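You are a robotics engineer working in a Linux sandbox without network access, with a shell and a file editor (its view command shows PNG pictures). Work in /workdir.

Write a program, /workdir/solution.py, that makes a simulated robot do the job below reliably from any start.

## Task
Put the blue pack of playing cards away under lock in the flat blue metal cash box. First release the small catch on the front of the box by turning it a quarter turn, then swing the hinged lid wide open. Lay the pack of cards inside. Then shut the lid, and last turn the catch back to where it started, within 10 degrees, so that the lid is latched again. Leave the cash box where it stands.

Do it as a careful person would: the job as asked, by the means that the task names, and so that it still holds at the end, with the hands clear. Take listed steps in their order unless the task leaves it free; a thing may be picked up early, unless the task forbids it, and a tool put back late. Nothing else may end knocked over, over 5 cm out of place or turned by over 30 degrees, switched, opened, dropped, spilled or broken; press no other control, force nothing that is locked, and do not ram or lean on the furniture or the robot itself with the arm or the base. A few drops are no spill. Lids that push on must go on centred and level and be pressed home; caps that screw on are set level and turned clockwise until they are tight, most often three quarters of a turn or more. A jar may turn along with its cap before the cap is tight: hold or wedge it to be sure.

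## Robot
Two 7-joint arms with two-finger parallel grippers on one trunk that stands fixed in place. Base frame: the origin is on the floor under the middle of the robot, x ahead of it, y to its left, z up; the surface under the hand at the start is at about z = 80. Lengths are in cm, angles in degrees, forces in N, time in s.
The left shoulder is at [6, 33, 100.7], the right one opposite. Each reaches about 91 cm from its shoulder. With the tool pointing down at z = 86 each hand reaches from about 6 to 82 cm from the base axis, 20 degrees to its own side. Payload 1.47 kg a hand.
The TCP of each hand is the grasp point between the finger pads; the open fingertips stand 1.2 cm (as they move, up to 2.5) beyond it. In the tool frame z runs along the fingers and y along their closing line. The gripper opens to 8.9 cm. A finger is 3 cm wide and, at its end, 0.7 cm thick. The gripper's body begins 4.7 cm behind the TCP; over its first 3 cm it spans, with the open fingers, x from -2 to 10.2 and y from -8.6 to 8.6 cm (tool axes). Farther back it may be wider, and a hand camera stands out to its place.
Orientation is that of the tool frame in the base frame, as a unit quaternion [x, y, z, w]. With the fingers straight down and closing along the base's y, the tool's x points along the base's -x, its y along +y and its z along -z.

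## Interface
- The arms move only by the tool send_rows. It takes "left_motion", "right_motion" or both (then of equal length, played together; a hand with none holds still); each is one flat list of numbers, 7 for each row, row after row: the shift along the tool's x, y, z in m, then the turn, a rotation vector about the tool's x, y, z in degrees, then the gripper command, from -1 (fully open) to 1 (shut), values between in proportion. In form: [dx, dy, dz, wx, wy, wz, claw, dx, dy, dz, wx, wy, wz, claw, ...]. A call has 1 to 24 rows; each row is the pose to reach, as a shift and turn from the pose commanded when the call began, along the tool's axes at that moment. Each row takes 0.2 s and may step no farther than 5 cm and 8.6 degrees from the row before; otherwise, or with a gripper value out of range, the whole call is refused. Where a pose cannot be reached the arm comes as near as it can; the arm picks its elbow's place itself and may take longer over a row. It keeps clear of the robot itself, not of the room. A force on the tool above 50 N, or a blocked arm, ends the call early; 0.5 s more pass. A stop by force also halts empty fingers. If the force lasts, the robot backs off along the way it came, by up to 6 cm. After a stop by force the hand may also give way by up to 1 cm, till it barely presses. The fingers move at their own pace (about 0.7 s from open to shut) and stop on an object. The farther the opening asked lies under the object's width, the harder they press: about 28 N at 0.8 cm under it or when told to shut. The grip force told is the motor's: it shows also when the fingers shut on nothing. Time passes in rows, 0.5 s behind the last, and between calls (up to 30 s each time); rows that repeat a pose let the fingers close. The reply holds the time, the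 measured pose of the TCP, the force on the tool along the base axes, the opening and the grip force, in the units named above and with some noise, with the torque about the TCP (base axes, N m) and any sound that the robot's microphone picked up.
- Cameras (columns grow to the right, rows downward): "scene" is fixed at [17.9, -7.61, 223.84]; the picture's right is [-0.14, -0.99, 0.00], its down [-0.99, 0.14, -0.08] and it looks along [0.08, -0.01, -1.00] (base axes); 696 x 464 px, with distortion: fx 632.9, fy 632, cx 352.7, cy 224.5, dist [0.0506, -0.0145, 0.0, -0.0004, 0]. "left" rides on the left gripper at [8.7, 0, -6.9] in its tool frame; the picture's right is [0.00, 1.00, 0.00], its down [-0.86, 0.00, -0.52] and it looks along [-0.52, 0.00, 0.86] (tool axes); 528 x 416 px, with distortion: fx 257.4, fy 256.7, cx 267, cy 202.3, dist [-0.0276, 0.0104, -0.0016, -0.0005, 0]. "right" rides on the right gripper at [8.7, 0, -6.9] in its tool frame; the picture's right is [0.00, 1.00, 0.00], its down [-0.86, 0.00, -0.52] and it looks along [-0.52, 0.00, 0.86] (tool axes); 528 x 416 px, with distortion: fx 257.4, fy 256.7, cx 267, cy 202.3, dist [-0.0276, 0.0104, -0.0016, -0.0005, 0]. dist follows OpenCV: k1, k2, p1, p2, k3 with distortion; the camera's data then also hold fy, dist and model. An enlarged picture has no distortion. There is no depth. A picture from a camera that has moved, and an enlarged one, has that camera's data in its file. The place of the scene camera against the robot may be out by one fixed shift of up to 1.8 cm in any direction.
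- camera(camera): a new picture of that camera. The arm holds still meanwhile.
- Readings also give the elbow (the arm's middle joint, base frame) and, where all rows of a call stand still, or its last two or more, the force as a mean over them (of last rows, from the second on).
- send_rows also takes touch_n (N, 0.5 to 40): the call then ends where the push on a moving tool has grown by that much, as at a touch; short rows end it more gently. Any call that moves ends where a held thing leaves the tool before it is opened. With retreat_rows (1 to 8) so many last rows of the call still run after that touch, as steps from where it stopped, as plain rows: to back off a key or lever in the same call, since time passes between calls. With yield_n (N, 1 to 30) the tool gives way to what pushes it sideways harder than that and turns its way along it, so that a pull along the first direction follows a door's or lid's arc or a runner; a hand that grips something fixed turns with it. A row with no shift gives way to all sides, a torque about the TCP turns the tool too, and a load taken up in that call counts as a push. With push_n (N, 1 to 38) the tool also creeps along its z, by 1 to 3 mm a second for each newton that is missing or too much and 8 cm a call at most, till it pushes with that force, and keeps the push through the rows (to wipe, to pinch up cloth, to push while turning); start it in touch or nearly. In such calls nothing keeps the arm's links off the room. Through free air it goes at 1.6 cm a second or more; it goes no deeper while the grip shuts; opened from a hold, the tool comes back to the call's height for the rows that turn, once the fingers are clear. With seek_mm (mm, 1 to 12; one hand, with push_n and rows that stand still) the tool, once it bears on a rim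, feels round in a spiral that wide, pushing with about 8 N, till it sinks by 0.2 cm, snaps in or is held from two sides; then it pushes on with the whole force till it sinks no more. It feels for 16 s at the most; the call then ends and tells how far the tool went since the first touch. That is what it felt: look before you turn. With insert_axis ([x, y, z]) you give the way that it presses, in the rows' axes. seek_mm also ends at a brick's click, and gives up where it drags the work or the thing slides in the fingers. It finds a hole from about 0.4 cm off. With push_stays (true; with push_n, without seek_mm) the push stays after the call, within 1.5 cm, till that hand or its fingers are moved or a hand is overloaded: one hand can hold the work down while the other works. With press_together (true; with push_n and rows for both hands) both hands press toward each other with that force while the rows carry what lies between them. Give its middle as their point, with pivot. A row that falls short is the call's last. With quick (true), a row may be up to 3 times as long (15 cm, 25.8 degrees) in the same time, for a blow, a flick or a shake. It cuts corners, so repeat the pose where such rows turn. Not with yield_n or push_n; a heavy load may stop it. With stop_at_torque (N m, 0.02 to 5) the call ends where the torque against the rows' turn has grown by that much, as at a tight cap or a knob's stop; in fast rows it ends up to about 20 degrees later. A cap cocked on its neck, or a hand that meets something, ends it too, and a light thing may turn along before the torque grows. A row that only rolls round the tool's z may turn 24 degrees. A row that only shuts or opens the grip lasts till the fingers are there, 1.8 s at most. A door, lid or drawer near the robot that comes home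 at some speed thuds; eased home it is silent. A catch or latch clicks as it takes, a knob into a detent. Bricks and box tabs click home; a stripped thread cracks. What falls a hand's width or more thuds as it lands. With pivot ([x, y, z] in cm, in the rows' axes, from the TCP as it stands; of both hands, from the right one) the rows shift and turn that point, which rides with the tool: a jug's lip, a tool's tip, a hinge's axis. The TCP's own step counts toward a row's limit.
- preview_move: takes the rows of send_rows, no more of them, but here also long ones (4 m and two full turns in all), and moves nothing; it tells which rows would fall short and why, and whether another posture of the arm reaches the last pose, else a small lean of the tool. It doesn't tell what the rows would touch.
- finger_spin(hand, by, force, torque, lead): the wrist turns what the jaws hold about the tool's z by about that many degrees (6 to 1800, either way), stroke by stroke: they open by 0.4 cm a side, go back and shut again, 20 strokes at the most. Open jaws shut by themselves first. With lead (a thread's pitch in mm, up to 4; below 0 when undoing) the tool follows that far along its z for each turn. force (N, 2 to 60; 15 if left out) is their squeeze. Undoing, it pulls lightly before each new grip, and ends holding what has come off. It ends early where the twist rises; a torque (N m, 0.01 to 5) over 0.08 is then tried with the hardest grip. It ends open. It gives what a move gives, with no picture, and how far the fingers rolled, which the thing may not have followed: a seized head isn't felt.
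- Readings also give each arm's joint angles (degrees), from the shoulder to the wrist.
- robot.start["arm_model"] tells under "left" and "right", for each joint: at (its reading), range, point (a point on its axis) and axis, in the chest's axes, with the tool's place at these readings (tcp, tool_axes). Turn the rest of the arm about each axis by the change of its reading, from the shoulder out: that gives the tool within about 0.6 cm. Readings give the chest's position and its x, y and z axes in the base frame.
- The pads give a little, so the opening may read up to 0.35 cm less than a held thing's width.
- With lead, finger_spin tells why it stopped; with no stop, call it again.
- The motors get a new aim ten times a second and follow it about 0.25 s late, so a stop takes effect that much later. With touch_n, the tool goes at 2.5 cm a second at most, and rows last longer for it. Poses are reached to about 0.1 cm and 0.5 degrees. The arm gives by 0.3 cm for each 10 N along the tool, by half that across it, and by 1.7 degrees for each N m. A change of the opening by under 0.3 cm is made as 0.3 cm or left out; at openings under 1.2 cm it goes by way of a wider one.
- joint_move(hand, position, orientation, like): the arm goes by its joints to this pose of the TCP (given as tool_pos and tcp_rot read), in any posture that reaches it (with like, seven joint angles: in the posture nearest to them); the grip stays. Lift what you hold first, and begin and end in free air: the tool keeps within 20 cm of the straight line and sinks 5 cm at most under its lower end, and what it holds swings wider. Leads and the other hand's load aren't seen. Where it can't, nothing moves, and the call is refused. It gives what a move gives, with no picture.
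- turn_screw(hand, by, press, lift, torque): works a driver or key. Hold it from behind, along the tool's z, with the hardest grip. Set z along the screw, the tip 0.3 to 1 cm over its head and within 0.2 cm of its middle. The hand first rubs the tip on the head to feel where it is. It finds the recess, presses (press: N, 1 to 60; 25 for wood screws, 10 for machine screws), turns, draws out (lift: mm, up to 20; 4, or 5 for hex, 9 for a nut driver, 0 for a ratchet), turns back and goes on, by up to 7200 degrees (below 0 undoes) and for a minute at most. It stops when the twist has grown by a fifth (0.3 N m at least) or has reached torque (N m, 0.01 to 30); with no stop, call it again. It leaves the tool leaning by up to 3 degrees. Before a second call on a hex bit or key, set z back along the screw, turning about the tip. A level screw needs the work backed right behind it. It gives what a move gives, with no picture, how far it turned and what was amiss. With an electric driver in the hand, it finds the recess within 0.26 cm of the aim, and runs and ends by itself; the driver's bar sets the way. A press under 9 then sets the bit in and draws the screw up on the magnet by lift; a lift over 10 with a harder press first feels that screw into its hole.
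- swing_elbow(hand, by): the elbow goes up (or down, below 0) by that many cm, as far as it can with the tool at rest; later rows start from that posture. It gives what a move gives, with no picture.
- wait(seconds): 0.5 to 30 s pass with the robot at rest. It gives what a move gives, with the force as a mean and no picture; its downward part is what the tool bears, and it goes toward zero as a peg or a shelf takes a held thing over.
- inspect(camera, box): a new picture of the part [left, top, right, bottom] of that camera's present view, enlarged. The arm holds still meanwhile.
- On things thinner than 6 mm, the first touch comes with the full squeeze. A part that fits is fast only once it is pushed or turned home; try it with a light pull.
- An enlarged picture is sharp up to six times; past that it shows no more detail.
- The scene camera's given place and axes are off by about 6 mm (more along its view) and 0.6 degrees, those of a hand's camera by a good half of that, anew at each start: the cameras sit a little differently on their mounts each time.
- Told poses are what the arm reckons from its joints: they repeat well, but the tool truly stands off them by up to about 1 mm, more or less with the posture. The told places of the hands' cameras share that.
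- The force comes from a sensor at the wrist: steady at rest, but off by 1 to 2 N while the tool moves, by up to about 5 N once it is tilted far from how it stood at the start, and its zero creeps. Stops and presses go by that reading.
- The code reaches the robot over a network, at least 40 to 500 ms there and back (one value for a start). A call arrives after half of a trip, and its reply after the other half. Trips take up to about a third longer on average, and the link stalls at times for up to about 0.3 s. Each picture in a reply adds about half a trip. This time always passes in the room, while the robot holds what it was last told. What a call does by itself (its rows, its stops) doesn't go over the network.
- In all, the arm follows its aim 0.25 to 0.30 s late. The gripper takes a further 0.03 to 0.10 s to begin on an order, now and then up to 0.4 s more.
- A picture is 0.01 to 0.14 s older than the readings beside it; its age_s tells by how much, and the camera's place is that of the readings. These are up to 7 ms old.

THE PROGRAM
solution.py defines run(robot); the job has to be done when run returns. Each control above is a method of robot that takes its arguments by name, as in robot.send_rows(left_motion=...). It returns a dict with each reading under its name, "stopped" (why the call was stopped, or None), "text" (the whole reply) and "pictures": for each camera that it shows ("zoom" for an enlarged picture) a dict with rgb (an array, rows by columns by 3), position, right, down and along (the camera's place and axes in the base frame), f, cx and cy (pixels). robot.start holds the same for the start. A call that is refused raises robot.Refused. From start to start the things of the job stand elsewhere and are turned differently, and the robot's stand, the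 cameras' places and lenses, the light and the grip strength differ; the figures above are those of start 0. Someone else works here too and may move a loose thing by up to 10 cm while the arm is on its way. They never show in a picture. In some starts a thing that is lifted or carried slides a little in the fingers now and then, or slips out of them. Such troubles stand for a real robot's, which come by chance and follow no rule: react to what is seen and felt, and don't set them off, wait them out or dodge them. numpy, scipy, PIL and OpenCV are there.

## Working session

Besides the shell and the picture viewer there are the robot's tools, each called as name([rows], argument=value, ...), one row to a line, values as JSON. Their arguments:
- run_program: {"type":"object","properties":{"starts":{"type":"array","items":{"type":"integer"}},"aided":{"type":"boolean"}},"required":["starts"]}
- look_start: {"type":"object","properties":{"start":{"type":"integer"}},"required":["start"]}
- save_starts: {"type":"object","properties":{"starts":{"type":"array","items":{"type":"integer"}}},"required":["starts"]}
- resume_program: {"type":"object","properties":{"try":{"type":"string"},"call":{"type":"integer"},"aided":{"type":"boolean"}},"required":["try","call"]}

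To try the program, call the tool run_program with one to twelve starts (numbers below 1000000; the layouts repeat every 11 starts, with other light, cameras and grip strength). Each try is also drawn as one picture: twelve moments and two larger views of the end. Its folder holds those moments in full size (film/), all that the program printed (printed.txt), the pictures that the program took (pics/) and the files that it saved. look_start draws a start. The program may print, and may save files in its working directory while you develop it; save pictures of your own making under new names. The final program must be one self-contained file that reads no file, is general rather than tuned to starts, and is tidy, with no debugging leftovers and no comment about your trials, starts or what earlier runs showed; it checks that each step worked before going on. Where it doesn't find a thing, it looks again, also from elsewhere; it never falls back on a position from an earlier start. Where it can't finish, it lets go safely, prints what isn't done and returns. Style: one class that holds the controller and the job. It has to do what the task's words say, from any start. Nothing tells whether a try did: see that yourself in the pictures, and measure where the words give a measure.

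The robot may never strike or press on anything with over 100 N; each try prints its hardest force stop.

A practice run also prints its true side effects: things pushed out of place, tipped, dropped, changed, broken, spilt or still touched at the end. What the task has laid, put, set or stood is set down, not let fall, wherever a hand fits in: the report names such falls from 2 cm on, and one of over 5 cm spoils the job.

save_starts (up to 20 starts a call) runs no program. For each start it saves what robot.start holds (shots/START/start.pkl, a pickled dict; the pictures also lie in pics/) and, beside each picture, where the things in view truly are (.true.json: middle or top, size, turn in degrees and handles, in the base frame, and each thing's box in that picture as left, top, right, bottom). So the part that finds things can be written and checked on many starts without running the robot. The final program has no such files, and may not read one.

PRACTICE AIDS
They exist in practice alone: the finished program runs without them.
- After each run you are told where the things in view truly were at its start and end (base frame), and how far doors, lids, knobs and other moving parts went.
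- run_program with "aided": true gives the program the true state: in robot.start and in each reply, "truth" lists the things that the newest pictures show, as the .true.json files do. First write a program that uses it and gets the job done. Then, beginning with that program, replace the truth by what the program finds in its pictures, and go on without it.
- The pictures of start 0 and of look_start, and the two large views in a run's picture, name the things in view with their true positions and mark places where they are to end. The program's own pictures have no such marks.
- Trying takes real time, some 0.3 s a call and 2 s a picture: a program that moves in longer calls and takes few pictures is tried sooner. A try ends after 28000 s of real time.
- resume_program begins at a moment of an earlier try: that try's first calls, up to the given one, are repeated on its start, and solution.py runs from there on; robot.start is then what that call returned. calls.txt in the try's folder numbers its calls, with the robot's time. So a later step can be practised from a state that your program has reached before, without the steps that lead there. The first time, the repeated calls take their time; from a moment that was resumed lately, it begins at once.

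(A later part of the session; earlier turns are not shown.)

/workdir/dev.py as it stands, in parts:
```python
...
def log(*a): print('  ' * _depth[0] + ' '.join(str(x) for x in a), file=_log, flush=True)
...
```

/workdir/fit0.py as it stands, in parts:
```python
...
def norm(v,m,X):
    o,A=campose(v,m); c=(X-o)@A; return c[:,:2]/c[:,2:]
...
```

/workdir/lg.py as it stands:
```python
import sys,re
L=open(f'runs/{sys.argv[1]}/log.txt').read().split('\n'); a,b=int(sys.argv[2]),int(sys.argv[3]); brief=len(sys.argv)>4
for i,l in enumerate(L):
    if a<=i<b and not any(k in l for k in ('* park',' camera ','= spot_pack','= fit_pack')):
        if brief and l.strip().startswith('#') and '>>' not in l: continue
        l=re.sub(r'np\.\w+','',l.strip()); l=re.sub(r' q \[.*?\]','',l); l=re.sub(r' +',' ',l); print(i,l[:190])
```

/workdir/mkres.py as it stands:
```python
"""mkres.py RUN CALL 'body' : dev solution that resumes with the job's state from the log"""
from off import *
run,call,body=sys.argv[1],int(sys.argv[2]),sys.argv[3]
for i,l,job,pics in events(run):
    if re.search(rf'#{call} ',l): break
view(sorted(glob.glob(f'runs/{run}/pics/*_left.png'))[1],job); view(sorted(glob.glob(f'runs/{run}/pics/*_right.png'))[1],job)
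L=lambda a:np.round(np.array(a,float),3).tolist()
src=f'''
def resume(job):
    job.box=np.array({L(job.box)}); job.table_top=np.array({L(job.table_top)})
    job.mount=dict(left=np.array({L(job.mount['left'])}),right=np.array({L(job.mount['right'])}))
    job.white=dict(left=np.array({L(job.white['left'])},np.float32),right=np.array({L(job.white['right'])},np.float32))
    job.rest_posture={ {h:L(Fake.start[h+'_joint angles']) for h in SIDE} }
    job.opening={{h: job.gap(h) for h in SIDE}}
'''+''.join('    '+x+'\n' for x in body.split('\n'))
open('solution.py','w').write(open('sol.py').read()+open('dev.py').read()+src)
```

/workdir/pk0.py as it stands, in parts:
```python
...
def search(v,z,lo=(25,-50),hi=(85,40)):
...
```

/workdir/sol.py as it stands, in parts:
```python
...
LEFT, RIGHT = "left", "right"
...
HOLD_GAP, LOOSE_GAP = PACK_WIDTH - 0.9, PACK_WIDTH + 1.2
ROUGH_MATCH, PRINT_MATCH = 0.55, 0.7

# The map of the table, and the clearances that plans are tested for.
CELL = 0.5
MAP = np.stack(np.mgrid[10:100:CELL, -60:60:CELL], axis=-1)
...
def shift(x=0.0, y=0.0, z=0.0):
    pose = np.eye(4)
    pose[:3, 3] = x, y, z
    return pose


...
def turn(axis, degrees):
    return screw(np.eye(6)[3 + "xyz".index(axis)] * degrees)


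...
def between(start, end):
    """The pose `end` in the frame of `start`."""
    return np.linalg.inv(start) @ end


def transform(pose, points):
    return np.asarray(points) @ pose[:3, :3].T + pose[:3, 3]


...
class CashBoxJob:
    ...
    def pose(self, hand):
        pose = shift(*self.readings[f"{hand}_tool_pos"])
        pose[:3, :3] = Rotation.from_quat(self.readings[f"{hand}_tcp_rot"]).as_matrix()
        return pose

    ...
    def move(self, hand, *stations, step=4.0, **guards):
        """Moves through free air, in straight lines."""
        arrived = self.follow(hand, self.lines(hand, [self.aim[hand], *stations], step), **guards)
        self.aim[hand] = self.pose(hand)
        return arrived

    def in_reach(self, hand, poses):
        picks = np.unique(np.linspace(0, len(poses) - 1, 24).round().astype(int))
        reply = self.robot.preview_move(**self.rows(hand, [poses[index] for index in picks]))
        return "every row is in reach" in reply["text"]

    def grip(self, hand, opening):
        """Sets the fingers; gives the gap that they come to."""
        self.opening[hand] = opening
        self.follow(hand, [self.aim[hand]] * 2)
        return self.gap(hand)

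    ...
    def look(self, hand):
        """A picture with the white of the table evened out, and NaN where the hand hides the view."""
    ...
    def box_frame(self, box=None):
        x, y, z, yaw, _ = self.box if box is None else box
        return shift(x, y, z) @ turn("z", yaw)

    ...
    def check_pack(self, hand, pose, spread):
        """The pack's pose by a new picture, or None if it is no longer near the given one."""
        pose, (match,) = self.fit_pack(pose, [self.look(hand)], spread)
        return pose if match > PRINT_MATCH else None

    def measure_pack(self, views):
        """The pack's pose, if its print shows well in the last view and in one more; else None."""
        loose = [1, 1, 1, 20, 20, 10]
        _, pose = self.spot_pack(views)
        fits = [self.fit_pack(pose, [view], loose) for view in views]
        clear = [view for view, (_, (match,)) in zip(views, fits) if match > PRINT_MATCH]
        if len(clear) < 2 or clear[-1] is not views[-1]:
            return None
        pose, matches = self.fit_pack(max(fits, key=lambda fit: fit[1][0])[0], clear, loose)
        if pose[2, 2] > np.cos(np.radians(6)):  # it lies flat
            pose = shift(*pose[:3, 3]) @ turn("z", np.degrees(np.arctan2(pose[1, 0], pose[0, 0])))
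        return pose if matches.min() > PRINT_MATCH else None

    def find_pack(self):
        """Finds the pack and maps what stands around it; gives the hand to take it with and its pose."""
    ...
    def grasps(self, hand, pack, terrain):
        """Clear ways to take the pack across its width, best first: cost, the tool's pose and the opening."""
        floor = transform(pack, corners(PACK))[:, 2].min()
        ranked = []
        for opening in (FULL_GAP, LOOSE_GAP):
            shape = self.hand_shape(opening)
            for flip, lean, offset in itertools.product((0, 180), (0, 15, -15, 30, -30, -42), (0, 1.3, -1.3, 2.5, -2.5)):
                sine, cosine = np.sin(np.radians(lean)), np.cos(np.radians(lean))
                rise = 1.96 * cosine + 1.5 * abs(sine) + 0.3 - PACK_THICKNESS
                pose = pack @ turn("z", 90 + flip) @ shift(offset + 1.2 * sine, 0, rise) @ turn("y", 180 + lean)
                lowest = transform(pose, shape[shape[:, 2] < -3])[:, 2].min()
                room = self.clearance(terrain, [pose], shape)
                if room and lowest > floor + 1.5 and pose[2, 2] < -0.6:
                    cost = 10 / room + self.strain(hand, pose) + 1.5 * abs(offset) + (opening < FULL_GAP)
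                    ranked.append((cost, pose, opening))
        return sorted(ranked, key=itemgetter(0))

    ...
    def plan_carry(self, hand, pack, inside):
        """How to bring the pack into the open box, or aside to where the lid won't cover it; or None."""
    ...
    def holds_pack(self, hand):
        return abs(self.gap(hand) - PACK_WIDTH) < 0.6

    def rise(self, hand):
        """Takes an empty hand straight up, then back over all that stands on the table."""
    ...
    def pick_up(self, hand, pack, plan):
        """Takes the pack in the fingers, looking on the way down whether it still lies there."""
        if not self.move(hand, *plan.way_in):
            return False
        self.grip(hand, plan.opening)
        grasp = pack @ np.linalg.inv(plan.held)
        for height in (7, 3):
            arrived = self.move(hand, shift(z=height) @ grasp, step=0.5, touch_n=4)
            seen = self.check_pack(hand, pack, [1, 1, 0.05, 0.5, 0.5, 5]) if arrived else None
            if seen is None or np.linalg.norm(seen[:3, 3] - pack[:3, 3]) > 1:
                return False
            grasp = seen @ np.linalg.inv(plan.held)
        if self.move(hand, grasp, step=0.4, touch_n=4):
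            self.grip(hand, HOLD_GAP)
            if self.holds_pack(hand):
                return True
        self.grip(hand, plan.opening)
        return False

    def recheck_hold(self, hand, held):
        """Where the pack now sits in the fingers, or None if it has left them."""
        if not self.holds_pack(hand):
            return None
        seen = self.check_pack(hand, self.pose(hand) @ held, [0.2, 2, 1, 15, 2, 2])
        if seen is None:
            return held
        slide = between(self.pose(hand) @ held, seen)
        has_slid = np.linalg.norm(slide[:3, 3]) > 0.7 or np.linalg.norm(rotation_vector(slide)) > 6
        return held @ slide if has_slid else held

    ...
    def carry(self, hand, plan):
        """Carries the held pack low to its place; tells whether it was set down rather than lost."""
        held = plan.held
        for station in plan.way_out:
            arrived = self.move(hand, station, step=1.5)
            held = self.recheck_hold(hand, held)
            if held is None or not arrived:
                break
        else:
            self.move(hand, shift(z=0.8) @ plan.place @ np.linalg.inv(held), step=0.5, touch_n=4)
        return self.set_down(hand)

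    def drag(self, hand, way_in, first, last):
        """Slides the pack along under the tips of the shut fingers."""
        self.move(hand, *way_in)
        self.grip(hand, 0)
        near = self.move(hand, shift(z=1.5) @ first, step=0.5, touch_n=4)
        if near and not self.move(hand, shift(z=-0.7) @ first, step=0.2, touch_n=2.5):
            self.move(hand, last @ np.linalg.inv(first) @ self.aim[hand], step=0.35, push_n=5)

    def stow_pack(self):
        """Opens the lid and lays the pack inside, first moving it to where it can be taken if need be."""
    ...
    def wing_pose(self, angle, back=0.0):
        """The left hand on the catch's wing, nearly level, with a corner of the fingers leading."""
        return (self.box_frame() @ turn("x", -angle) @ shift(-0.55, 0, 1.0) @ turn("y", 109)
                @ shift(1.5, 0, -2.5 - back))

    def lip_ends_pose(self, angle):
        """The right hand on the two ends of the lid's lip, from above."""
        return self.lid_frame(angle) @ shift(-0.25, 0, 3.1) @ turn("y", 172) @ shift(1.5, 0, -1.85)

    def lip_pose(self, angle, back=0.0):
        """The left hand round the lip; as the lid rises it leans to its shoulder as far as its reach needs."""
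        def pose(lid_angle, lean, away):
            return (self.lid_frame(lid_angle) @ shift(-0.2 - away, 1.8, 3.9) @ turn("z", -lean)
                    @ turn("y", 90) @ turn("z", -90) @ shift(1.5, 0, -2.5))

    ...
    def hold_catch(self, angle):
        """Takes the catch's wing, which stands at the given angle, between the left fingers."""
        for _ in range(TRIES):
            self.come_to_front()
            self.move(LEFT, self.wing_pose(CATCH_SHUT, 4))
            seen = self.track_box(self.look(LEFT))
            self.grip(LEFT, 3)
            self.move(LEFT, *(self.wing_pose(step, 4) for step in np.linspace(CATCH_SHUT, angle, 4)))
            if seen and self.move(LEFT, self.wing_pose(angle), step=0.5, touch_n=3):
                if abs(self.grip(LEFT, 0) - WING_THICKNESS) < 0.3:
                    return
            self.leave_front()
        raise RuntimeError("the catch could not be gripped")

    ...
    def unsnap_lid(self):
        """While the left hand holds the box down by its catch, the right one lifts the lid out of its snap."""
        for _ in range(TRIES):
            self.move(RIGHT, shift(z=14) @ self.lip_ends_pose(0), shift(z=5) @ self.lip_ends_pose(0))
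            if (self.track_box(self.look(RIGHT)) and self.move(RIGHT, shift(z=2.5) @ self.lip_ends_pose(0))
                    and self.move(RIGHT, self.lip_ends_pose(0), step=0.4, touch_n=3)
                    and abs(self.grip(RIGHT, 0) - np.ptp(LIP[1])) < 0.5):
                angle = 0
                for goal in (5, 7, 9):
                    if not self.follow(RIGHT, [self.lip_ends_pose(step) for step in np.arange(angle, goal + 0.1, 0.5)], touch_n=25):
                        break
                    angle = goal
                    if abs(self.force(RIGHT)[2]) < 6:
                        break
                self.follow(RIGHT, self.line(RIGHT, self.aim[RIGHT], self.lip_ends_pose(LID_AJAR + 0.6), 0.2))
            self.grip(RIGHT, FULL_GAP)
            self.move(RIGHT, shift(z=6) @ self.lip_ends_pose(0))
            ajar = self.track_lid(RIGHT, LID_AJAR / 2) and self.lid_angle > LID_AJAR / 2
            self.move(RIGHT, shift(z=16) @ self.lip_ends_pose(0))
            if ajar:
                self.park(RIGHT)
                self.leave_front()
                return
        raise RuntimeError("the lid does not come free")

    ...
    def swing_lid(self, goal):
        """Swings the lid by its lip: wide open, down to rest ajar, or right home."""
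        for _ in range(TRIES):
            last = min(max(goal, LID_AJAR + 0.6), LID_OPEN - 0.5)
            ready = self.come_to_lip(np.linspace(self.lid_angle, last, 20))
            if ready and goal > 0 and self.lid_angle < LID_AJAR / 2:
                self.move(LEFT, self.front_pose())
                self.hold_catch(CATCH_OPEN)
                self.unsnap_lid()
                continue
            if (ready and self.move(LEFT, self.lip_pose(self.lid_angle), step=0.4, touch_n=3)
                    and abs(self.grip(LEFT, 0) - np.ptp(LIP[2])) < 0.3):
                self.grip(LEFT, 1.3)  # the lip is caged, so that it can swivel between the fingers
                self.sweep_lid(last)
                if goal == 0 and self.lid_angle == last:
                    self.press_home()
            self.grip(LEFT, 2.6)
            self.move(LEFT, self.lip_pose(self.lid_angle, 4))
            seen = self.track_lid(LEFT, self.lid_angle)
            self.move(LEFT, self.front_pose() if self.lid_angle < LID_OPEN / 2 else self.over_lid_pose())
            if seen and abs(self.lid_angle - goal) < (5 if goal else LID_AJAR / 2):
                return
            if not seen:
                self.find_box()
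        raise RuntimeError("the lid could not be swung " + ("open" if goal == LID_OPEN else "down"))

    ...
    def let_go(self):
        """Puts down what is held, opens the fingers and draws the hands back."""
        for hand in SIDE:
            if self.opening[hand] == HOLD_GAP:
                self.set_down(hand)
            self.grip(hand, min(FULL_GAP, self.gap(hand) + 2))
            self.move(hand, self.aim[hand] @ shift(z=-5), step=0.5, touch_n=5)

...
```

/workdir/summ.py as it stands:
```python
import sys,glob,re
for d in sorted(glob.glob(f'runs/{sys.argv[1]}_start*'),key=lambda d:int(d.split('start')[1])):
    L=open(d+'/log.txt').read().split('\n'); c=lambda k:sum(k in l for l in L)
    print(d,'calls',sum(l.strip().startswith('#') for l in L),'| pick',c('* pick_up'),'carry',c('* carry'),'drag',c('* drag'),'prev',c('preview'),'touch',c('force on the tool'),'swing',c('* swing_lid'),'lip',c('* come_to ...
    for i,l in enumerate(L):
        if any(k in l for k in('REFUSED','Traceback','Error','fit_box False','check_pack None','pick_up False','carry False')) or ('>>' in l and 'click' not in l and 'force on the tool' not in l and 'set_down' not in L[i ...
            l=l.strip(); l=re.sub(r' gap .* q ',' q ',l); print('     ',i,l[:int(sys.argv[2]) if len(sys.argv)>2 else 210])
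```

run_program(starts=[12,14,16,17,19,22,23,24,25,26,27,28], aided=true)

```text
start 12: the program ran to its end; ended at 360 s after 234 calls; force stops 0; side effects: none; picture: runs/018_start12/film.png
truly, at the start (base frame, cm): cash box catch middle [36.5, 8.0, 83.3], turned to 0.0 degrees (shut 0.0, open 90.0); cash box lid middle [44.6, 7.9, 87.5], turned to -0.0 degrees (shut 0.0, open 105.0); pack of cards middle [63.9, -1.9, 80.9], turned -96.0 degrees; cash box middle [45.3, 7.9, 82.6], turned -90.0 degrees
truly, at the end (base frame, cm): cash box catch middle [36.4, 7.9, 83.3], turned to 0.0 degrees (shut 0.0, open 90.0); cash box lid middle [44.6, 7.8, 87.5], turned to -0.0 degrees (shut 0.0, open 105.0); ball of jute twine middle [52.0, 42.0, 83.7], turned 90.0 degrees; cash box middle [45.2, 7.8, 82.6], turned -90.0 degrees; box lid middle [69.0, -20.0, 89.7], turned 90.0 degrees
truly, parts that move: cash box catch turns from 0 (shut) to 90 (open) degrees: 0 at the start, 0 to 90 on the way, 0 at the end; cash box lid turns from 0 (shut) to 105 (open) degrees: -0 at the start, -0 to 105 on the way, -0 at the end; right stock cupboard door turns from 0 (shut) to 108 (open) degrees: 0 at the start, 0 to 0 on the way, 0 at the end; left stock cupboard door turns from 0 (shut) to 108 (open) degrees: 0 at the start, 0 to 0 on the way, 0 at the end
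The pack is locked away in the cash box.

start 14: the program ran to its end; ended at 274 s after 176 calls; force stops 0; side effects: none; picture: runs/018_start14/film.png
truly, at the start (base frame, cm): cash box catch middle [36.5, 1.2, 83.3], turned to 0.0 degrees (shut 0.0, open 90.0); cash box lid middle [44.6, 1.0, 87.5], turned to -0.0 degrees (shut 0.0, open 105.0); pack of cards middle [55.6, -29.6, 80.9], turned -7.0 degrees; cash box middle [45.3, 1.0, 82.6], turned -90.0 degrees; ball of jute twine middle [52.0, 37.0, 83.7], turned 90.0 degrees
truly, at the end (base frame, cm): cash box catch middle [36.4, 1.1, 83.3], turned to 0.1 degrees (shut 0.0, open 90.0); cash box lid middle [44.6, 1.0, 87.5], turned to -0.0 degrees (shut 0.0, open 105.0); ball of jute twine middle [52.0, 37.0, 83.7], turned 90.0 degrees; box lid middle [69.0, -25.0, 89.7], turned 90.0 degrees; cash box middle [45.3, 1.0, 82.6], turned -90.0 degrees
truly, parts that move: cash box catch turns from 0 (shut) to 90 (open) degrees: 0 at the start, 0 to 90 on the way, 0.1 at the end; cash box lid turns from 0 (shut) to 105 (open) degrees: -0 at the start, -0 to 105 on the way, -0 at the end; right stock cupboard door turns from 0 (shut) to 108 (open) degrees: 0 at the start, 0 to 0 on the way, 0 at the end
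The pack is locked away in the cash box.

start 16: the program ran to its end; ended at 353 s after 178 calls; force stops 0; side effects: none; picture: runs/018_start16/film.png
truly, at the start (base frame, cm): cash box catch middle [41.5, 0.7, 83.3], turned to 0.0 degrees (shut 0.0, open 90.0); cash box lid middle [49.6, 0.6, 87.5], turned to -0.0 degrees (shut 0.0, open 105.0); pack of cards middle [60.1, -21.2, 80.9], turned 141.0 degrees; cash box middle [50.3, 0.6, 82.6], turned -90.0 degrees
truly, at the end (base frame, cm): cash box catch middle [41.5, 0.8, 83.3], turned to 0.0 degrees (shut 0.0, open 90.0); cash box lid middle [49.7, 0.6, 87.5], turned to -0.0 degrees (shut 0.0, open 105.0); ball of jute twine middle [57.0, 42.0, 83.7], turned 90.0 degrees
truly, parts that move: cash box catch turns from 0 (shut) to 90 (open) degrees: 0 at the start, 0 to 90 on the way, 0 at the end; cash box lid turns from 0 (shut) to 105 (open) degrees: -0 at the start, -0 to 105 on the way, -0 at the end; right stock cupboard door turns from 0 (shut) to 108 (open) degrees: 0 at the start, 0 to 0 on the way, 0 at the end
The pack is locked away in the cash box.

start 17: the program ran to its end; ended at 278 s after 170 calls; force stops 0; side effects: none; picture: runs/018_start17/film.png
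truly, at the start (base frame, cm): cash box catch middle [41.5, -6.0, 83.3], turned to 0.0 degrees (shut 0.0, open 90.0); cash box lid middle [49.6, -6.2, 87.5], turned to -0.0 degrees (shut 0.0, open 105.0); pack of cards middle [49.9, -27.5, 80.9], turned -137.0 degrees; cash box middle [50.3, -6.2, 82.6], turned -90.0 degrees
truly, at the end (base frame, cm): cash box catch middle [41.5, -6.1, 83.3], turned to 0.1 degrees (shut 0.0, open 90.0); cash box lid middle [49.6, -6.2, 87.5], turned to -0.0 degrees (shut 0.0, open 105.0); ball of jute twine middle [57.0, 37.0, 83.7], turned 90.0 degrees; cash box middle [50.3, -6.2, 82.6], turned -90.0 degrees
truly, parts that move: cash box catch turns from 0 (shut) to 90 (open) degrees: 0 at the start, 0 to 90 on the way, 0.1 at the end; cash box lid turns from 0 (shut) to 105 (open) degrees: -0 at the start, -0 to 105 on the way, -0 at the end; right stock cupboard door turns from 0 (shut) to 108 (open) degrees: 0 at the start, 0 to 0 on the way, 0 at the end
The pack is locked away in the cash box.

start 19: the program ran to its end; ended at 358 s after 173 calls; force stops 0; side effects: none; picture: runs/018_start19/film.png
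truly, at the start (base frame, cm): cash box catch middle [36.5, 5.4, 83.3], turned to 0.0 degrees (shut 0.0, open 90.0); cash box lid middle [44.6, 5.3, 87.5], turned to -0.0 degrees (shut 0.0, open 105.0); pack of cards middle [49.8, -13.8, 80.9], turned 164.0 degrees; cash box middle [45.3, 5.3, 82.6], turned -90.0 degrees; box lid middle [69.0, -15.0, 89.7], turned 90.0 degrees
truly, at the end (base frame, cm): cash box catch middle [36.4, 5.4, 83.3], turned to 0.0 degrees (shut 0.0, open 90.0); cash box lid middle [44.6, 5.3, 87.5], turned to -0.0 degrees (shut 0.0, open 105.0); ball of jute twine middle [52.0, 47.0, 83.7], turned 90.0 degrees; cash box middle [45.2, 5.3, 82.6], turned -90.0 degrees; box lid middle [69.0, -15.0, 89.7], turned 90.0 degrees
truly, parts that move: cash box catch turns from 0 (shut) to 90 (open) degrees: 0 at the start, 0 to 90 on the way, 0 at the end; cash box lid turns from 0 (shut) to 105 (open) degrees: -0 at the start, -0 to 105 on the way, -0 at the end; right stock cupboard door turns from 0 (shut) to 108 (open) degrees: 0 at the start, 0 to 0 on the way, 0 at the end
The pack is locked away in the cash box.

start 22: the program ran to its end; ended at 284 s after 173 calls; force stops 0; side effects: none; picture: runs/018_start22/film.png
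truly, at the start (base frame, cm): cash box catch middle [31.5, 7.1, 83.3], turned to 0.0 degrees (shut 0.0, open 90.0); cash box lid middle [39.6, 6.9, 87.5], turned to -0.0 degrees (shut 0.0, open 105.0); pack of cards middle [50.7, -23.7, 80.9], turned -99.0 degrees; box lid middle [64.0, -20.0, 89.7], turned 90.0 degrees; cash box middle [40.3, 6.9, 82.6], turned -90.0 degrees; gift box middle [64.0, -20.0, 84.8], turned 90.0 degrees
truly, at the end (base frame, cm): cash box catch middle [31.4, 7.0, 83.3], turned to 0.2 degrees (shut 0.0, open 90.0); cash box lid middle [39.6, 6.9, 87.5], turned to -0.0 degrees (shut 0.0, open 105.0); ball of jute twine middle [47.0, 42.0, 83.7], turned 90.0 degrees; box lid middle [64.0, -20.0, 89.7], turned 90.0 degrees; cash box middle [40.2, 6.9, 82.6], turned -90.0 degrees; toy car middle [63.0, 34.9, 83.1], turned 90.0 degrees; gift box middle [64.0, -20.0, 84.8], turned 90.0 degrees
truly, parts that move: cash box catch turns from 0 (shut) to 90 (open) degrees: 0 at the start, 0 to 90 on the way, 0.2 at the end; cash box lid turns from 0 (shut) to 105 (open) degrees: -0 at the start, -0 to 105 on the way, -0 at the end; right stock cupboard door turns from 0 (shut) to 108 (open) degrees: 0 at the start, 0 to 0 on the way, 0 at the end
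The pack is locked away in the cash box.

start 23: the program ran to its end; ended at 364 s after 206 calls; force stops 0; side effects: none; picture: runs/018_start23/film.png
truly, at the start (base frame, cm): cash box catch middle [36.5, 8.1, 83.3], turned to 0.0 degrees (shut 0.0, open 90.0); cash box lid middle [44.6, 7.9, 87.5], turned to -0.0 degrees (shut 0.0, open 105.0); pack of cards middle [63.9, -1.9, 80.9], turned -96.0 degrees; cash box middle [45.3, 7.9, 82.6], turned -90.0 degrees; box lid middle [69.0, -20.0, 89.7], turned 90.0 degrees
truly, at the end (base frame, cm): cash box catch middle [36.4, 7.9, 83.3], turned to 0.0 degrees (shut 0.0, open 90.0); cash box lid middle [44.6, 7.8, 87.5], turned to -0.0 degrees (shut 0.0, open 105.0); ball of jute twine middle [52.0, 42.0, 83.7], turned 90.0 degrees; cash box middle [45.2, 7.8, 82.6], turned -89.0 degrees; box lid middle [69.0, -20.0, 89.7], turned 90.0 degrees
truly, parts that move: cash box catch turns from 0 (shut) to 90 (open) degrees: 0 at the start, 0 to 90 on the way, 0 at the end; cash box lid turns from 0 (shut) to 105 (open) degrees: -0 at the start, -0 to 105 on the way, -0 at the end; right stock cupboard door turns from 0 (shut) to 108 (open) degrees: 0 at the start, 0 to 0 on the way, 0 at the end; left stock cupboard door turns from 0 (shut) to 108 (open) degrees: 0 at the start, 0 to 0 on the way, 0 at the end
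The pack is locked away in the cash box.

start 24: the program ran to its end; ended at 306 s after 172 calls; force stops 0; side effects: none; picture: runs/018_start24/film.png
truly, at the start (base frame, cm): cash box catch middle [36.5, -0.8, 83.3], turned to 0.0 degrees (shut 0.0, open 90.0); cash box lid middle [44.6, -1.0, 87.5], turned to -0.0 degrees (shut 0.0, open 105.0); pack of cards middle [55.0, -23.2, 80.9], turned 33.0 degrees; cash box middle [45.3, -1.0, 82.6], turned -90.0 degrees
truly, at the end (base frame, cm): cash box catch middle [36.5, -0.8, 83.3], turned to 0.1 degrees (shut 0.0, open 90.0); cash box lid middle [44.7, -0.9, 87.5], turned to -0.0 degrees (shut 0.0, open 105.0); ball of jute twine middle [52.0, 42.0, 83.7], turned 90.0 degrees; box lid middle [69.0, -20.0, 89.7], turned 90.0 degrees; cash box middle [45.3, -0.9, 82.6], turned -90.0 degrees
truly, parts that move: cash box catch turns from 0 (shut) to 90 (open) degrees: 0 at the start, 0 to 90 on the way, 0.1 at the end; cash box lid turns from 0 (shut) to 105 (open) degrees: -0 at the start, -0 to 105 on the way, -0 at the end; right stock cupboard door turns from 0 (shut) to 108 (open) degrees: 0 at the start, 0 to 0 on the way, 0 at the end
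The pack is locked away in the cash box.

start 25: the program ran to its end; ended at 282 s after 178 calls; force stops 0; side effects: none; picture: runs/018_start25/film.png
truly, at the start (base frame, cm): cash box catch middle [36.5, 1.2, 83.3], turned to 0.0 degrees (shut 0.0, open 90.0); cash box lid middle [44.6, 1.0, 87.5], turned to -0.0 degrees (shut 0.0, open 105.0); pack of cards middle [55.6, -29.6, 80.9], turned -7.0 degrees
truly, at the end (base frame, cm): cash box catch middle [36.4, 1.2, 83.3], turned to 0.1 degrees (shut 0.0, open 90.0); cash box lid middle [44.6, 1.1, 87.5], turned to -0.0 degrees (shut 0.0, open 105.0); ball of jute twine middle [52.0, 37.0, 83.7], turned 90.0 degrees; box lid middle [69.0, -25.0, 89.7], turned 90.0 degrees; cash box middle [45.3, 1.1, 82.6], turned -90.0 degrees
truly, parts that move: cash box catch turns from 0 (shut) to 90 (open) degrees: 0 at the start, 0 to 89.8 on the way, 0.1 at the end; cash box lid turns from 0 (shut) to 105 (open) degrees: -0 at the start, -0 to 105 on the way, -0 at the end; right stock cupboard door turns from 0 (shut) to 108 (open) degrees: 0 at the start, 0 to 0 on the way, 0 at the end
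The pack is locked away in the cash box.

start 26: the program ran to its end; ended at 383 s after 214 calls; force stops 0; side effects: none; picture: runs/018_start26/film.png
truly, at the start (base frame, cm): cash box catch middle [37.2, 0.2, 83.3], turned to 0.0 degrees (shut 0.0, open 90.0); cash box lid middle [45.3, 0.3, 87.5], turned to -0.0 degrees (shut 0.0, open 105.0); pack of cards middle [63.6, -3.2, 80.9], turned 134.0 degrees; cash box middle [46.0, 0.3, 82.6], turned -88.0 degrees
truly, at the end (base frame, cm): cash box catch middle [37.4, 0.3, 83.3], turned to 0.2 degrees (shut 0.0, open 90.0); cash box lid middle [45.5, 0.4, 87.5], turned to -0.0 degrees (shut 0.0, open 105.0); ball of jute twine middle [52.0, 42.0, 83.7], turned 90.0 degrees; box lid middle [69.0, -20.0, 89.7], turned 90.0 degrees
truly, parts that move: cash box catch turns from 0 (shut) to 90 (open) degrees: 0 at the start, 0 to 90 on the way, 0.2 at the end; cash box lid turns from 0 (shut) to 105 (open) degrees: -0 at the start, -0 to 105 on the way, -0 at the end; right stock cupboard door turns from 0 (shut) to 108 (open) degrees: 0 at the start, 0 to 0 on the way, 0 at the end
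The pack is locked away in the cash box.

start 27: the program ran to its end; ended at 313 s after 200 calls; force stops 0; side effects: none; picture: runs/018_start27/film.png
truly, at the start (base frame, cm): cash box catch middle [41.5, 0.8, 83.3], turned to 0.0 degrees (shut 0.0, open 90.0); cash box lid middle [49.6, 0.6, 87.5], turned to -0.0 degrees (shut 0.0, open 105.0); pack of cards middle [60.1, -21.2, 80.9], turned 141.0 degrees; cash box middle [50.3, 0.6, 82.6], turned -90.0 degrees
truly, at the end (base frame, cm): cash box catch middle [41.5, 0.7, 83.3], turned to 0.2 degrees (shut 0.0, open 90.0); cash box lid middle [49.7, 0.5, 87.5], turned to -0.0 degrees (shut 0.0, open 105.0)
truly, parts that move: cash box catch turns from 0 (shut) to 90 (open) degrees: 0 at the start, 0 to 89.9 on the way, 0.2 at the end; cash box lid turns from 0 (shut) to 105 (open) degrees: -0 at the start, -0 to 105 on the way, -0 at the end; right stock cupboard door turns from 0 (shut) to 108 (open) degrees: 0 at the start, 0 to 0 on the way, 0 at the end
The pack is locked away in the cash box.

start 28: the program ran to its end; ended at 316 s after 205 calls; force stops 0; side effects: none; picture: runs/018_start28/film.png
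truly, at the start (base frame, cm): cash box catch middle [41.5, -6.0, 83.3], turned to 0.0 degrees (shut 0.0, open 90.0); cash box lid middle [49.6, -6.2, 87.5], turned to -0.0 degrees (shut 0.0, open 105.0); pack of cards middle [49.9, -27.5, 80.9], turned -137.0 degrees; cash box middle [50.3, -6.2, 82.6], turned -90.0 degrees
truly, at the end (base frame, cm): cash box catch middle [41.5, -6.2, 83.3], turned to 0.1 degrees (shut 0.0, open 90.0); cash box lid middle [49.7, -6.3, 87.5], turned to -0.0 degrees (shut 0.0, open 105.0); ball of jute twine middle [57.0, 37.0, 83.7], turned 90.0 degrees; cash box middle [50.3, -6.2, 82.6], turned -90.0 degrees
truly, parts that move: cash box catch turns from 0 (shut) to 90 (open) degrees: 0 at the start, 0 to 90 on the way, 0.1 at the end; cash box lid turns from 0 (shut) to 105 (open) degrees: -0 at the start, -0 to 105 on the way, -0 at the end; right stock cupboard door turns from 0 (shut) to 108 (open) degrees: 0 at the start, 0 to 0 on the way, 0 at the end
The pack is locked away in the cash box.
```

```bash
cd /workdir && cp sol.py sol_v3.py; python summ.py 018 170
```

```text
runs/018_start12 calls 234 | pick 3 carry 2 drag 0 prev 11 touch 2 swing 2 lip 2 hold 2 findbox 1 fitfail 0 click 1 | ['32.5', '41.5', '37.0']
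      124 = pick_up False (0.2s)
runs/018_start14 calls 176 | pick 1 carry 1 drag 0 prev 5 touch 1 swing 2 lip 2 hold 2 findbox 1 fitfail 0 click 1 | ['32.5', '43.0', '35.0']
runs/018_start16 calls 178 | pick 1 carry 1 drag 0 prev 7 touch 1 swing 2 lip 2 hold 2 findbox 1 fitfail 0 click 1 | ['32.5', '48.5', '29.5']
runs/018_start17 calls 170 | pick 1 carry 1 drag 0 prev 5 touch 1 swing 2 lip 2 hold 2 findbox 1 fitfail 0 click 1 | ['32.5', '50.5', '28.0']
runs/018_start19 calls 173 | pick 1 carry 1 drag 0 prev 5 touch 1 swing 2 lip 2 hold 2 findbox 1 fitfail 0 click 1 | ['32.5', '49.0', '29.5']
runs/018_start22 calls 173 | pick 1 carry 1 drag 0 prev 5 touch 1 swing 2 lip 2 hold 2 findbox 1 fitfail 0 click 1 | ['32.5', '42.5', '36.0']
runs/018_start23 calls 206 | pick 2 carry 2 drag 0 prev 9 touch 2 swing 2 lip 2 hold 2 findbox 1 fitfail 0 click 1 | ['32.5', '41.0', '37.0']
runs/018_start24 calls 172 | pick 1 carry 1 drag 0 prev 5 touch 1 swing 2 lip 2 hold 2 findbox 1 fitfail 0 click 1 | ['32.5', '50.0', '28.0']
runs/018_start25 calls 178 | pick 1 carry 1 drag 0 prev 8 touch 1 swing 2 lip 2 hold 2 findbox 1 fitfail 0 click 1 | ['32.5', '43.0', '35.0']
runs/018_start26 calls 214 | pick 2 carry 2 drag 0 prev 7 touch 3 swing 2 lip 3 hold 2 findbox 1 fitfail 0 click 1 | ['32.0', '48.5', '29.5']
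runs/018_start27 calls 200 | pick 2 carry 1 drag 0 prev 10 touch 1 swing 2 lip 2 hold 2 findbox 1 fitfail 0 click 1 | ['32.5', '49.0', '29.5']
      172 = pick_up False (0.2s)
runs/018_start28 calls 205 | pick 2 carry 1 drag 0 prev 7 touch 2 swing 2 lip 3 hold 2 findbox 1 fitfail 0 click 1 | ['32.5', '50.0', '27.5']
      185 = pick_up False (0.3s)
```

```bash
cd /workdir && python lg.py 018_start12 112 126 | cut -c1-170; echo; python lg.py 018_start27 160 174| cut -c1-170; echo; python lg.py 018_start28 104 132| cut -c1-200;  python lg.py 018_start28 172 187| cut -c1-170; echo; grep -n "force on the tool" runs/018_start26/log.txt | cut -c1-130; grep -h "= find_pack" runs/018_start{12,27,28}/log.txt | cut -c1-140
```

```text
112 * pick_up right <[63.92 -1.87 82.08] yaw -95.8 tilt 0.0> [[<[49.53 -1.79 97.56] yaw -179.8 tilt 2.1>,<[63.92 -1.87 97.48] yaw 174.2 tilt 0.0>],8.90,<[0. 0. 0.36] yaw 
113 #76 send_ r 7 [63.88, -1.94, 97.56] F [0.2, 0.1, 0.3] gap 8.83
114 #77 send_ r 2 [63.88, -1.96, 97.42] F [0.1, 0.0, 0.2] gap 8.83
115 #78 send_ r 17 [63.98, -1.9, 89.35] F [0.0, 0.0, 0.3] gap 8.83
116 * check_pack right <[63.92 -1.87 82.08] yaw -95.8 tilt 0.0> [1,1,0.05,0.50,0.50,5]
119 = check_pack <[63.97 -1.87 82.07] yaw -95.5 tilt 0.0> (0.1s) ('truth', [63.9, -1.9, 80.9], -96.0, 0)
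120 #80 send_ r 8 [63.96, -1.83, 85.4] F [0.3, 0.1, 0.4] gap 8.83
121 * check_pack right <[63.92 -1.87 82.08] yaw -95.8 tilt 0.0> [1,1,0.05,0.50,0.50,5]
124 = pick_up False (0.2s)
125 * rise right

160 * pick_up right <[ 60.26 -21.27 81.86] yaw 141.4 tilt 0.0> [[<[ 49.46 -21.25 97.47] yaw -179.9 tilt 2.3>,<[ 58.51 -23.46 97.75] yaw 51.4 tilt 15.0>],8.90,<[2.54 0. 1.
161 #105 send_ r 24 [58.51, -23.52, 97.71] F [-0.2, -0.3, 0.4] gap 8.84
162 #106 send_ r 2 [58.51, -23.52, 97.73] F [-0.2, -0.2, 0.3] gap 8.84
163 #107 send_ r 17 [58.55, -23.58, 89.52] F [-0.3, -0.3, 0.6] gap 8.84
164 * check_pack right <[ 60.26 -21.27 81.86] yaw 141.4 tilt 0.0> [1,1,0.05,0.50,0.50,5]
167 = check_pack <[ 60.04 -21.27 81.86] yaw 141.4 tilt 0.0> (0.1s) ('truth', [60.1, -21.2, 80.9], 141.0, 0)
168 #109 send_ r 8 [58.27, -23.44, 85.49] F [-0.3, -0.2, 0.4] gap 8.84
169 * check_pack right <[ 60.26 -21.27 81.86] yaw 141.4 tilt 0.0> [1,1,0.05,0.50,0.50,5]
172 = pick_up False (0.2s)
173 * rise right

104 #71 preview every row is in reach
105 = plan_carry [[<[ 43.51 -27.58 97.46] yaw -179.7 tilt 1.8>,<[ 50.09 -27.59 97.4 ] yaw 133.1 tilt 0.0>],8.90,<[0. 0. 0.36] yaw -90.0 tilt 0.0>,[<[ 50.09 -27.59 89.36] yaw 133.1 tilt 0.0>,<[50
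106 * swing_lid 105.00
107 * come_to_lip arr(20,)
109 #72 send_ r 3 [35.97, -28.01, 116.03] F [-0.1, -0.3, 0.7] gap 8.84
110 #73 joint r 0 [36.02, -27.99, 116.0] F [0.0, -0.2, 0.1] gap 8.84
111 #74 send_ r 2 [36.0, -28.0, 115.98] F [0.1, -0.3, 0.2] gap 8.84
112 #75 joint l 0 [35.68, -6.4, 94.99] F [0.0, 0.7, -0.5] gap 8.84
114 = fit_box True [41.75 -6.27 83. 0.21 2.2 ] truth [41.6, -6.3, 82.9] -90.0 2.1 catch 90.0
115 #77 send_ l 2 [35.7, -6.36, 95.0] F [0.0, 0.5, -0.4] gap 2.56
116 #78 send_ l 14 [34.82, -5.46, 87.8] F [0.2, 0.6, -0.7] gap 2.56
118 = fit_box True [41.75 -6.26 83.01 0.22 2.15] truth [41.6, -6.3, 82.9] -90.0 2.1 catch 90.0
119 = come_to_lip True (0.2s)
120 #80 send_ l 11 [38.91, -5.34, 87.7] F [-0.3, 0.4, -0.7] gap 2.56 >>["stopped in row 11 (left hand): the force on the tool changed by as much as was asked; the commanded pose now lies on the 
121 #81 send_ l 2 [38.87, -5.42, 87.7] F [0.1, 0.5, -0.5] gap 2.56
122 #82 send_ l 2 [34.85, -5.51, 87.78] F [0.3, 0.3, -0.3] gap 2.56
124 = fit_box True [41.77 -6.27 83.01 0.22 2.08] truth [41.6, -6.3, 82.9] -90.0 2.1 catch 90.0
125 #84 send_ l 14 [35.73, -6.27, 95.05] F [0.1, 0.8, -0.6] gap 2.56
126 * come_to_lip arr(20,)
128 #85 joint l 0 [35.74, -6.26, 95.02] F [0.0, 0.8, -0.5] gap 2.56
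130 = fit_box True [41.6 -6.41 83.03 0.34 2.08] truth [41.6, -6.3, 82.9] -90.0 2.1 catch 90.0
131 #87 send_ l 2 [35.75, -6.26, 95.04] F [0.0, 1.1, -0.7] gap 2.56
172 = plan_carry [[<[ 43.53 -27.54 97.49] yaw -179.9 tilt 1.8>,<[ 50.1 -27.57 97.43] yaw 133.0 tilt 0.0>],8.90,<[0. 0. 0.36] yaw -90.0 tilt 0.0>,[<[ 50.1 -27.57 89.39] ya
173 * pick_up right <[ 50.1 -27.57 81.87] yaw -137.0 tilt 0.0> [[<[ 43.53 -27.54 97.49] yaw -179.9 tilt 1.8>,<[ 50.1 -27.57 97.43] yaw 133.0 tilt 0.0>],8.90,<[0. 0. 0.36]
174 #112 send_ r 10 [50.19, -27.51, 97.47] F [0.1, -0.3, 0.1] gap 8.84
175 #113 send_ r 2 [50.15, -27.51, 97.46] F [-0.1, -0.2, 0.1] gap 8.84
176 #114 send_ r 17 [50.03, -27.55, 89.17] F [0.1, 0.0, -0.2] gap 8.84
177 * check_pack right <[ 50.1 -27.57 81.87] yaw -137.0 tilt 0.0> [1,1,0.05,0.50,0.50,5]
180 = check_pack <[ 49.97 -27.7 81.87] yaw -136.9 tilt 0.1> (0.1s) ('truth', [49.9, -27.5, 80.9], -137.0, 0)
181 #116 send_ r 8 [49.93, -27.77, 85.27] F [-0.1, -0.2, -0.1] gap 8.84
182 * check_pack right <[ 50.1 -27.57 81.87] yaw -137.0 tilt 0.0> [1,1,0.05,0.50,0.50,5]
185 = pick_up False (0.3s)
186 * rise right

142:    #87 send_ r 9 [46.73, -22.6, 82.42] F [0.2, -0.6, 0.0] gap 6.6 q [77, 9, -62, 137, 13, 38, -148] >>["stopped in row 5 (rig
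190:  #113 send_ l 11 [34.62, 1.08, 87.44] F [-0.9, 0.1, -0.2] gap 2.56 q [60, 15, 18, 154, -111, 89, 78] >>["stopped in row 11 (l
272:    #158 send_ r 11 [46.15, 0.68, 82.65] F [-0.1, -0.2, 0.4] gap 6.6 q [66, 23, -28, 114, 15, 45, -152] >>["stopped in row 6 (
= find_pack [right,<[63.92 -1.87 82.08] yaw -95.8 tilt 0.0>] (9.9s) ('truth', [63.9, -1.9, 80.9], -96.0, 0)
= find_pack [right,<[72.89 -3.88 82.09] yaw -95.5 tilt 0.0>] (10.6s) ('truth', [72.9, -3.9, 80.9], -96.0, 0)
= find_pack [right,<[ 45.5  -14.95  82.02] yaw -60.7 tilt 0.0>] (9.1s) ('truth', [45.5, -15.0, 80.9], -61.0, 0)
= find_pack [right,<[ 45.5  -14.93  82.01] yaw -60.6 tilt 0.0>] (5.1s) ('truth', [45.5, -15.0, 80.9], -61.0, 0)
= find_pack [right,<[44.84  7.91 82.48] yaw -89.7 tilt 0.0>] (5.1s) ('truth', [44.8, 7.9, 81.3], -90.0, 0)
= find_pack [right,<[ 60.2  -21.29  81.93] yaw 141.3 tilt 0.0>] (8.5s) ('truth', [60.1, -21.2, 80.9], 141.0, 0)
= find_pack [right,<[ 60.26 -21.27  81.86] yaw 141.4 tilt 0.0>] (4.9s) ('truth', [60.1, -21.2, 80.9], 141.0, 0)
= find_pack [right,<[ 53.47 -22.67  81.85] yaw 143.0 tilt 0.0>] (5.2s) ('truth', [53.3, -22.6, 80.9], 143.0, 0)
= find_pack [right,<[50.33  0.57 82.37] yaw -90.0 tilt 0.0>] (5.1s) ('truth', [50.2, 0.6, 81.3], -90.0, 0)
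= find_pack [right,<[ 50.09 -27.59  81.89] yaw -136.9 tilt 0.0>] (8.9s) ('truth', [49.9, -27.5, 80.9], -137.0, 0)
= find_pack [right,<[ 50.1  -27.57  81.87] yaw -137.0 tilt 0.0>] (5.0s) ('truth', [49.9, -27.5, 80.9], -137.0, 0)
= find_pack [right,<[ 55.33 -25.33  81.86] yaw -136.1 tilt 0.0>] (5.1s) ('truth', [55.1, -25.2, 80.9], -136.0, 0)
= find_pack [right,<[50.5  -6.41 82.41] yaw 105.4 tilt 0.0>] (5.1s) ('truth', [50.5, -6.3, 81.3], 105.0, 0)
```

```bash
cd /workdir && echo "in-hand matches:"; cat > t5.py <<'EOF'
import glob,re
for d in sorted(glob.glob('runs/018_*')):
    L=open(d+'/log.txt').read().split('\n'); out=[]
    for i,l in enumerate(L):
        if '* check_pack' in l and '[0.20,' in l: out.append(re.search(r'>,\[(.*?)\]',L[i+2])[1])
        if '* carry' in l: out.append('tilt '+re.search(r'8\d,<.*?tilt (\S+?)>|90,<.*?tilt (\S+?)>',l)[0][-6:])
    print(d[-7:],out)
EOF
python t5.py
cat > ed4.py <<'EOF'
s=open('sol.py').read()
def rep(a,b,n=1):
    global s
    assert s.count(a)==n,(s.count(a),a)
    s=s.replace(a,b)
rep('''    def in_reach(self''','''    def ease_to(self, hand, pose):
        """Moves slowly and stops at a touch; tells whether the hand got to the pose all the same."""
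        self.move(hand, pose, step=0.4, touch_n=3.5)
        return np.linalg.norm(between(self.aim[hand], pose)[:3, 3]) < 0.3

    def in_reach(self''')
rep('self.move(LEFT, self.wing_pose(angle), step=0.5, touch_n=3)','self.ease_to(LEFT, self.wing_pose(angle))')
rep('self.move(RIGHT, self.lip_ends_pose(0), step=0.4, touch_n=3)','self.ease_to(RIGHT, self.lip_ends_pose(0))')
rep('self.move(LEFT, self.lip_pose(self.lid_angle), step=0.4, touch_n=3)','self.ease_to(LEFT, self.lip_pose(self.lid_angle))')
rep('self.move(hand, shift(z=height) @ grasp, step=0.5, touch_n=4)','self.ease_to(hand, shift(z=height) @ grasp)')
rep('self.move(hand, shift(z=0.8) @ plan.place @ np.linalg.inv(held), step=0.5, touch_n=4)','self.ease_to(hand, shift(z=0.8) @ plan.place @ np.linalg.inv(held))')
rep('self.move(hand, shift(z=1.5) @ first, step=0.5, touch_n=4)','self.ease_to(hand, shift(z=1.5) @ first)')
rep('self.move(hand, self.aim[hand] @ shift(z=-5), step=0.5, touch_n=5)','self.ease_to(hand, self.aim[hand] @ shift(z=-5))')
rep('''        if self.move(hand, grasp, step=0.4, touch_n=4):
            self.grip(hand, HOLD_GAP)
            if self.holds_pack(hand):
''','''        if self.ease_to(hand, grasp):
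            self.grip(hand, HOLD_GAP)
            if self.holds_pack(hand) and self.check_pack(hand, self.pose(hand) @ plan.held, IN_HAND) is not None:
''')
rep('self.pose(hand) @ held, [0.2, 2, 1, 15, 2, 2])','self.pose(hand) @ held, IN_HAND)')
rep('[1, 1, 0.05, 0.5, 0.5, 5]','AT_REST')
rep('''        loose = [1, 1, 1, 20, 20, 10]
''','')
rep('[view], loose)','[view], ANYHOW)'); rep('clear, loose)','clear, ANYHOW)')
rep('''ROUGH_MATCH, PRINT_MATCH = 0.55, 0.7
''','''ROUGH_MATCH, PRINT_MATCH = 0.55, 0.7
# How far a fit may shift and turn the pack, along and about its axes.
ANYHOW, AT_REST, IN_HAND = (1, 1, 1, 20, 20, 10), (1, 1, 0.05, 0.5, 0.5, 5), (0.2, 2, 1, 15, 2, 2)
''')
rep('(0, 15, -15, 30, -30, -42)','(0, 15, -15, -30, -42)')
rep('shift(-0.2 - away, 1.8, 3.9)','shift(-0.25 - away, 1.8, 3.9)')
open('sol.py','w').write(s)
EOF
python ed4.py; grep -n "find_pack" runs/018_start17/log.txt | cut -c1-60; sed -n 150,152p runs/018_start17/log.txt | cut -c1-80;  grep -n -B3 "= find_pack" runs/018_start17/log.txt | grep "#" | cut -c1-50; grep -n -A2 "\* find_pack" runs/018_start17/log.txt | cut -c1-70
```

```text
in-hand matches:
start12 ['tilt  15.0>', '0.86', '0.9', '0.9', 'tilt t 0.0>', '0.93', '0.93']
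start14 ['tilt  15.0>', '0.94', '0.87', '0.93']
start16 ['tilt  15.0>', '0.92', '0.92', '0.93']
start17 ['tilt t 0.0>', '0.91', '0.93']
start19 ['tilt  15.0>', '0.94', '0.94', '0.93']
start22 ['tilt t 0.0>', '0.92', '0.92', '0.93']
start23 ['tilt t 0.0>', '0.92', '0.93', 'tilt t 0.0>', '0.92', '0.93']
start24 ['tilt t 0.0>', '0.92', '0.89', '0.92']
start25 ['tilt  15.0>', '0.91', '0.94', '0.94']
start26 ['tilt t 0.0>', '0.89', '0.93', '0.92', 'tilt t 0.0>', '0.92', '0.93']
start27 ['tilt t 0.0>', '0.88', '0.92', '0.93']
start28 ['tilt  15.0>', '0.93', '0.94', '0.93']
81:* find_pack
102:= find_pack [right,<[ 49.93 -27.6   81.78] yaw -137.2 ti
132:* find_pack
153:= find_pack [right,<[ 49.95 -27.6   81.79] yaw -137.2 ti
195:* find_pack
216:= find_pack [right,<[50.04 -6.22 82.22] yaw -89.4 tilt 0
  = fit_pack [<[ 50.32 -27.76  81.4 ] yaw -137.4 tilt 0.4>,[0.92]] (0.1s) 
  = fit_pack [<[ 50.03 -27.6   81.65] yaw -137.4 tilt 1.3>,[0.95]] (0.1s) 
  = fit_pack [<[ 49.95 -27.6   81.79] yaw -137.2 tilt 1.2>,[0.92 0.92 0.95]] (0.
81:* find_pack
82-  * park left
83-    #59 send_ l 11 [36.15, 27.98, 116.15] F [0.1, -0.3, -0.1] gap 2
--
132:* find_pack
133-  * park left
134-    #89 send_ l 9 [36.05, 28.0, 115.91] F [0.0, 0.2, -0.3] gap 2.5
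--
195:* find_pack
196-  * park left
197-  * park right
```

```bash
cd /workdir && cat > body1.txt <<'EOF'
job.stow_pack()
for dv,yaw,u in CASES:
    hand,pack=job.find_pack(); plan=job.plan_carry(hand,pack,True)
    assert job.pick_up(hand,pack,plan)
    job.move(hand,shift(z=7)@job.aim[hand])
    job.move(hand,job.box_frame()@shift(u,-12.2+dv,6.2)@turn('z',yaw)@np.linalg.inv(plan.held)); job.grip(hand,8.5); job.rise(hand)
    n=_calls[0]; job.look(hand); P=_truth.get('pack of cards'); log('DROP',dv,yaw,P); print('drop',dv,yaw,'->',transform(np.linalg.inv(job.box_frame()),P['centre']),P['yaw'],P['tilt'],P['size'],'call',n,end=' ')
    job.stow_pack(); print('recovered in',_calls[0]-n)
EOF
python mkres.py 018_start17 89 "CASES=[(0.5,-90,8.6),(1.5,-90,8.6),(0.6,-135,8.6),(2.5,-135,8.6),(-1,-135,8.6),(1,-170,8.6),(-1,-170,8.6),(4,-170,8.6)]
$(cat body1.txt)"
```

```text
(no output)
```

resume_program(try="018_start17", call=89, aided=true)

```text
start 17: the program ran to its end; ended at 323 s after 108 calls; force stops 0; side effects: card deck was dropped, not set down; pack of cards was let fall 6 cm into its place; picture: runs/019_start17/film.png
truly, at the start (base frame, cm): cash box catch middle [41.5, -6.0, 83.3], turned to 0.0 degrees (shut 0.0, open 90.0); cash box lid middle [49.6, -6.2, 87.5], turned to -0.0 degrees (shut 0.0, open 105.0); pack of cards middle [49.9, -27.5, 80.9], turned -137.0 degrees; cash box middle [50.3, -6.2, 82.6], turned -90.0 degrees
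truly, at the end (base frame, cm): cash box catch middle [41.5, -5.9, 82.8], turned to 90.0 degrees (shut 0.0, open 90.0); cash box lid middle [63.1, -6.2, 93.4], turned to 105.0 degrees (shut 0.0, open 105.0); pack of cards middle [50.1, -11.1, 81.3], turned 89.0 degrees; cash box top [50.0, -6.2, 80.4], turned -90.0 degrees; ball of jute twine middle [57.0, 37.0, 83.7], turned 90.0 degrees; cash box middle [50.3, -6.2, 82.6], turned -90.0 degrees
truly, parts that move: cash box catch turns from 0 (shut) to 90 (open) degrees: 0 at the start, 0 to 90 on the way, 90 at the end; cash box lid turns from 0 (shut) to 105 (open) degrees: -0 at the start, -0 to 105 on the way, 105 at the end; right stock cupboard door turns from 0 (shut) to 108 (open) degrees: 0 at the start, 0 to 0 on the way, 0 at the end
drop 0.5 -90 -> [ 8.44 -4.81 -1.6 ] 89.0 180 [6.6, 9.2, 1.9] call 68 File "solution.py", line 1100, in run
    if 'resume' in globals(): resume(job)
                              ~~~~~~^^^^^
  File "solution.py", line 1118, in resume
    job.stow_pack(); print('recovered in',_calls[0]-n)
    ~~~~~~~~~~~~~^^
  File "solution.py", line 822, in stow_pack
    hand, pack = self.find_pack()
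                 ~~~~~~~~~~~~~~^^
  File "solution.py", line 1079, in g
    try: r = f(self, *a, **k)
             ~^^^^^^^^^^^^^^^
  File "solution.py", line 580, in find_pack
    raise RuntimeError("the pack of cards was not found")
RuntimeError: the pack of cards was not found
```

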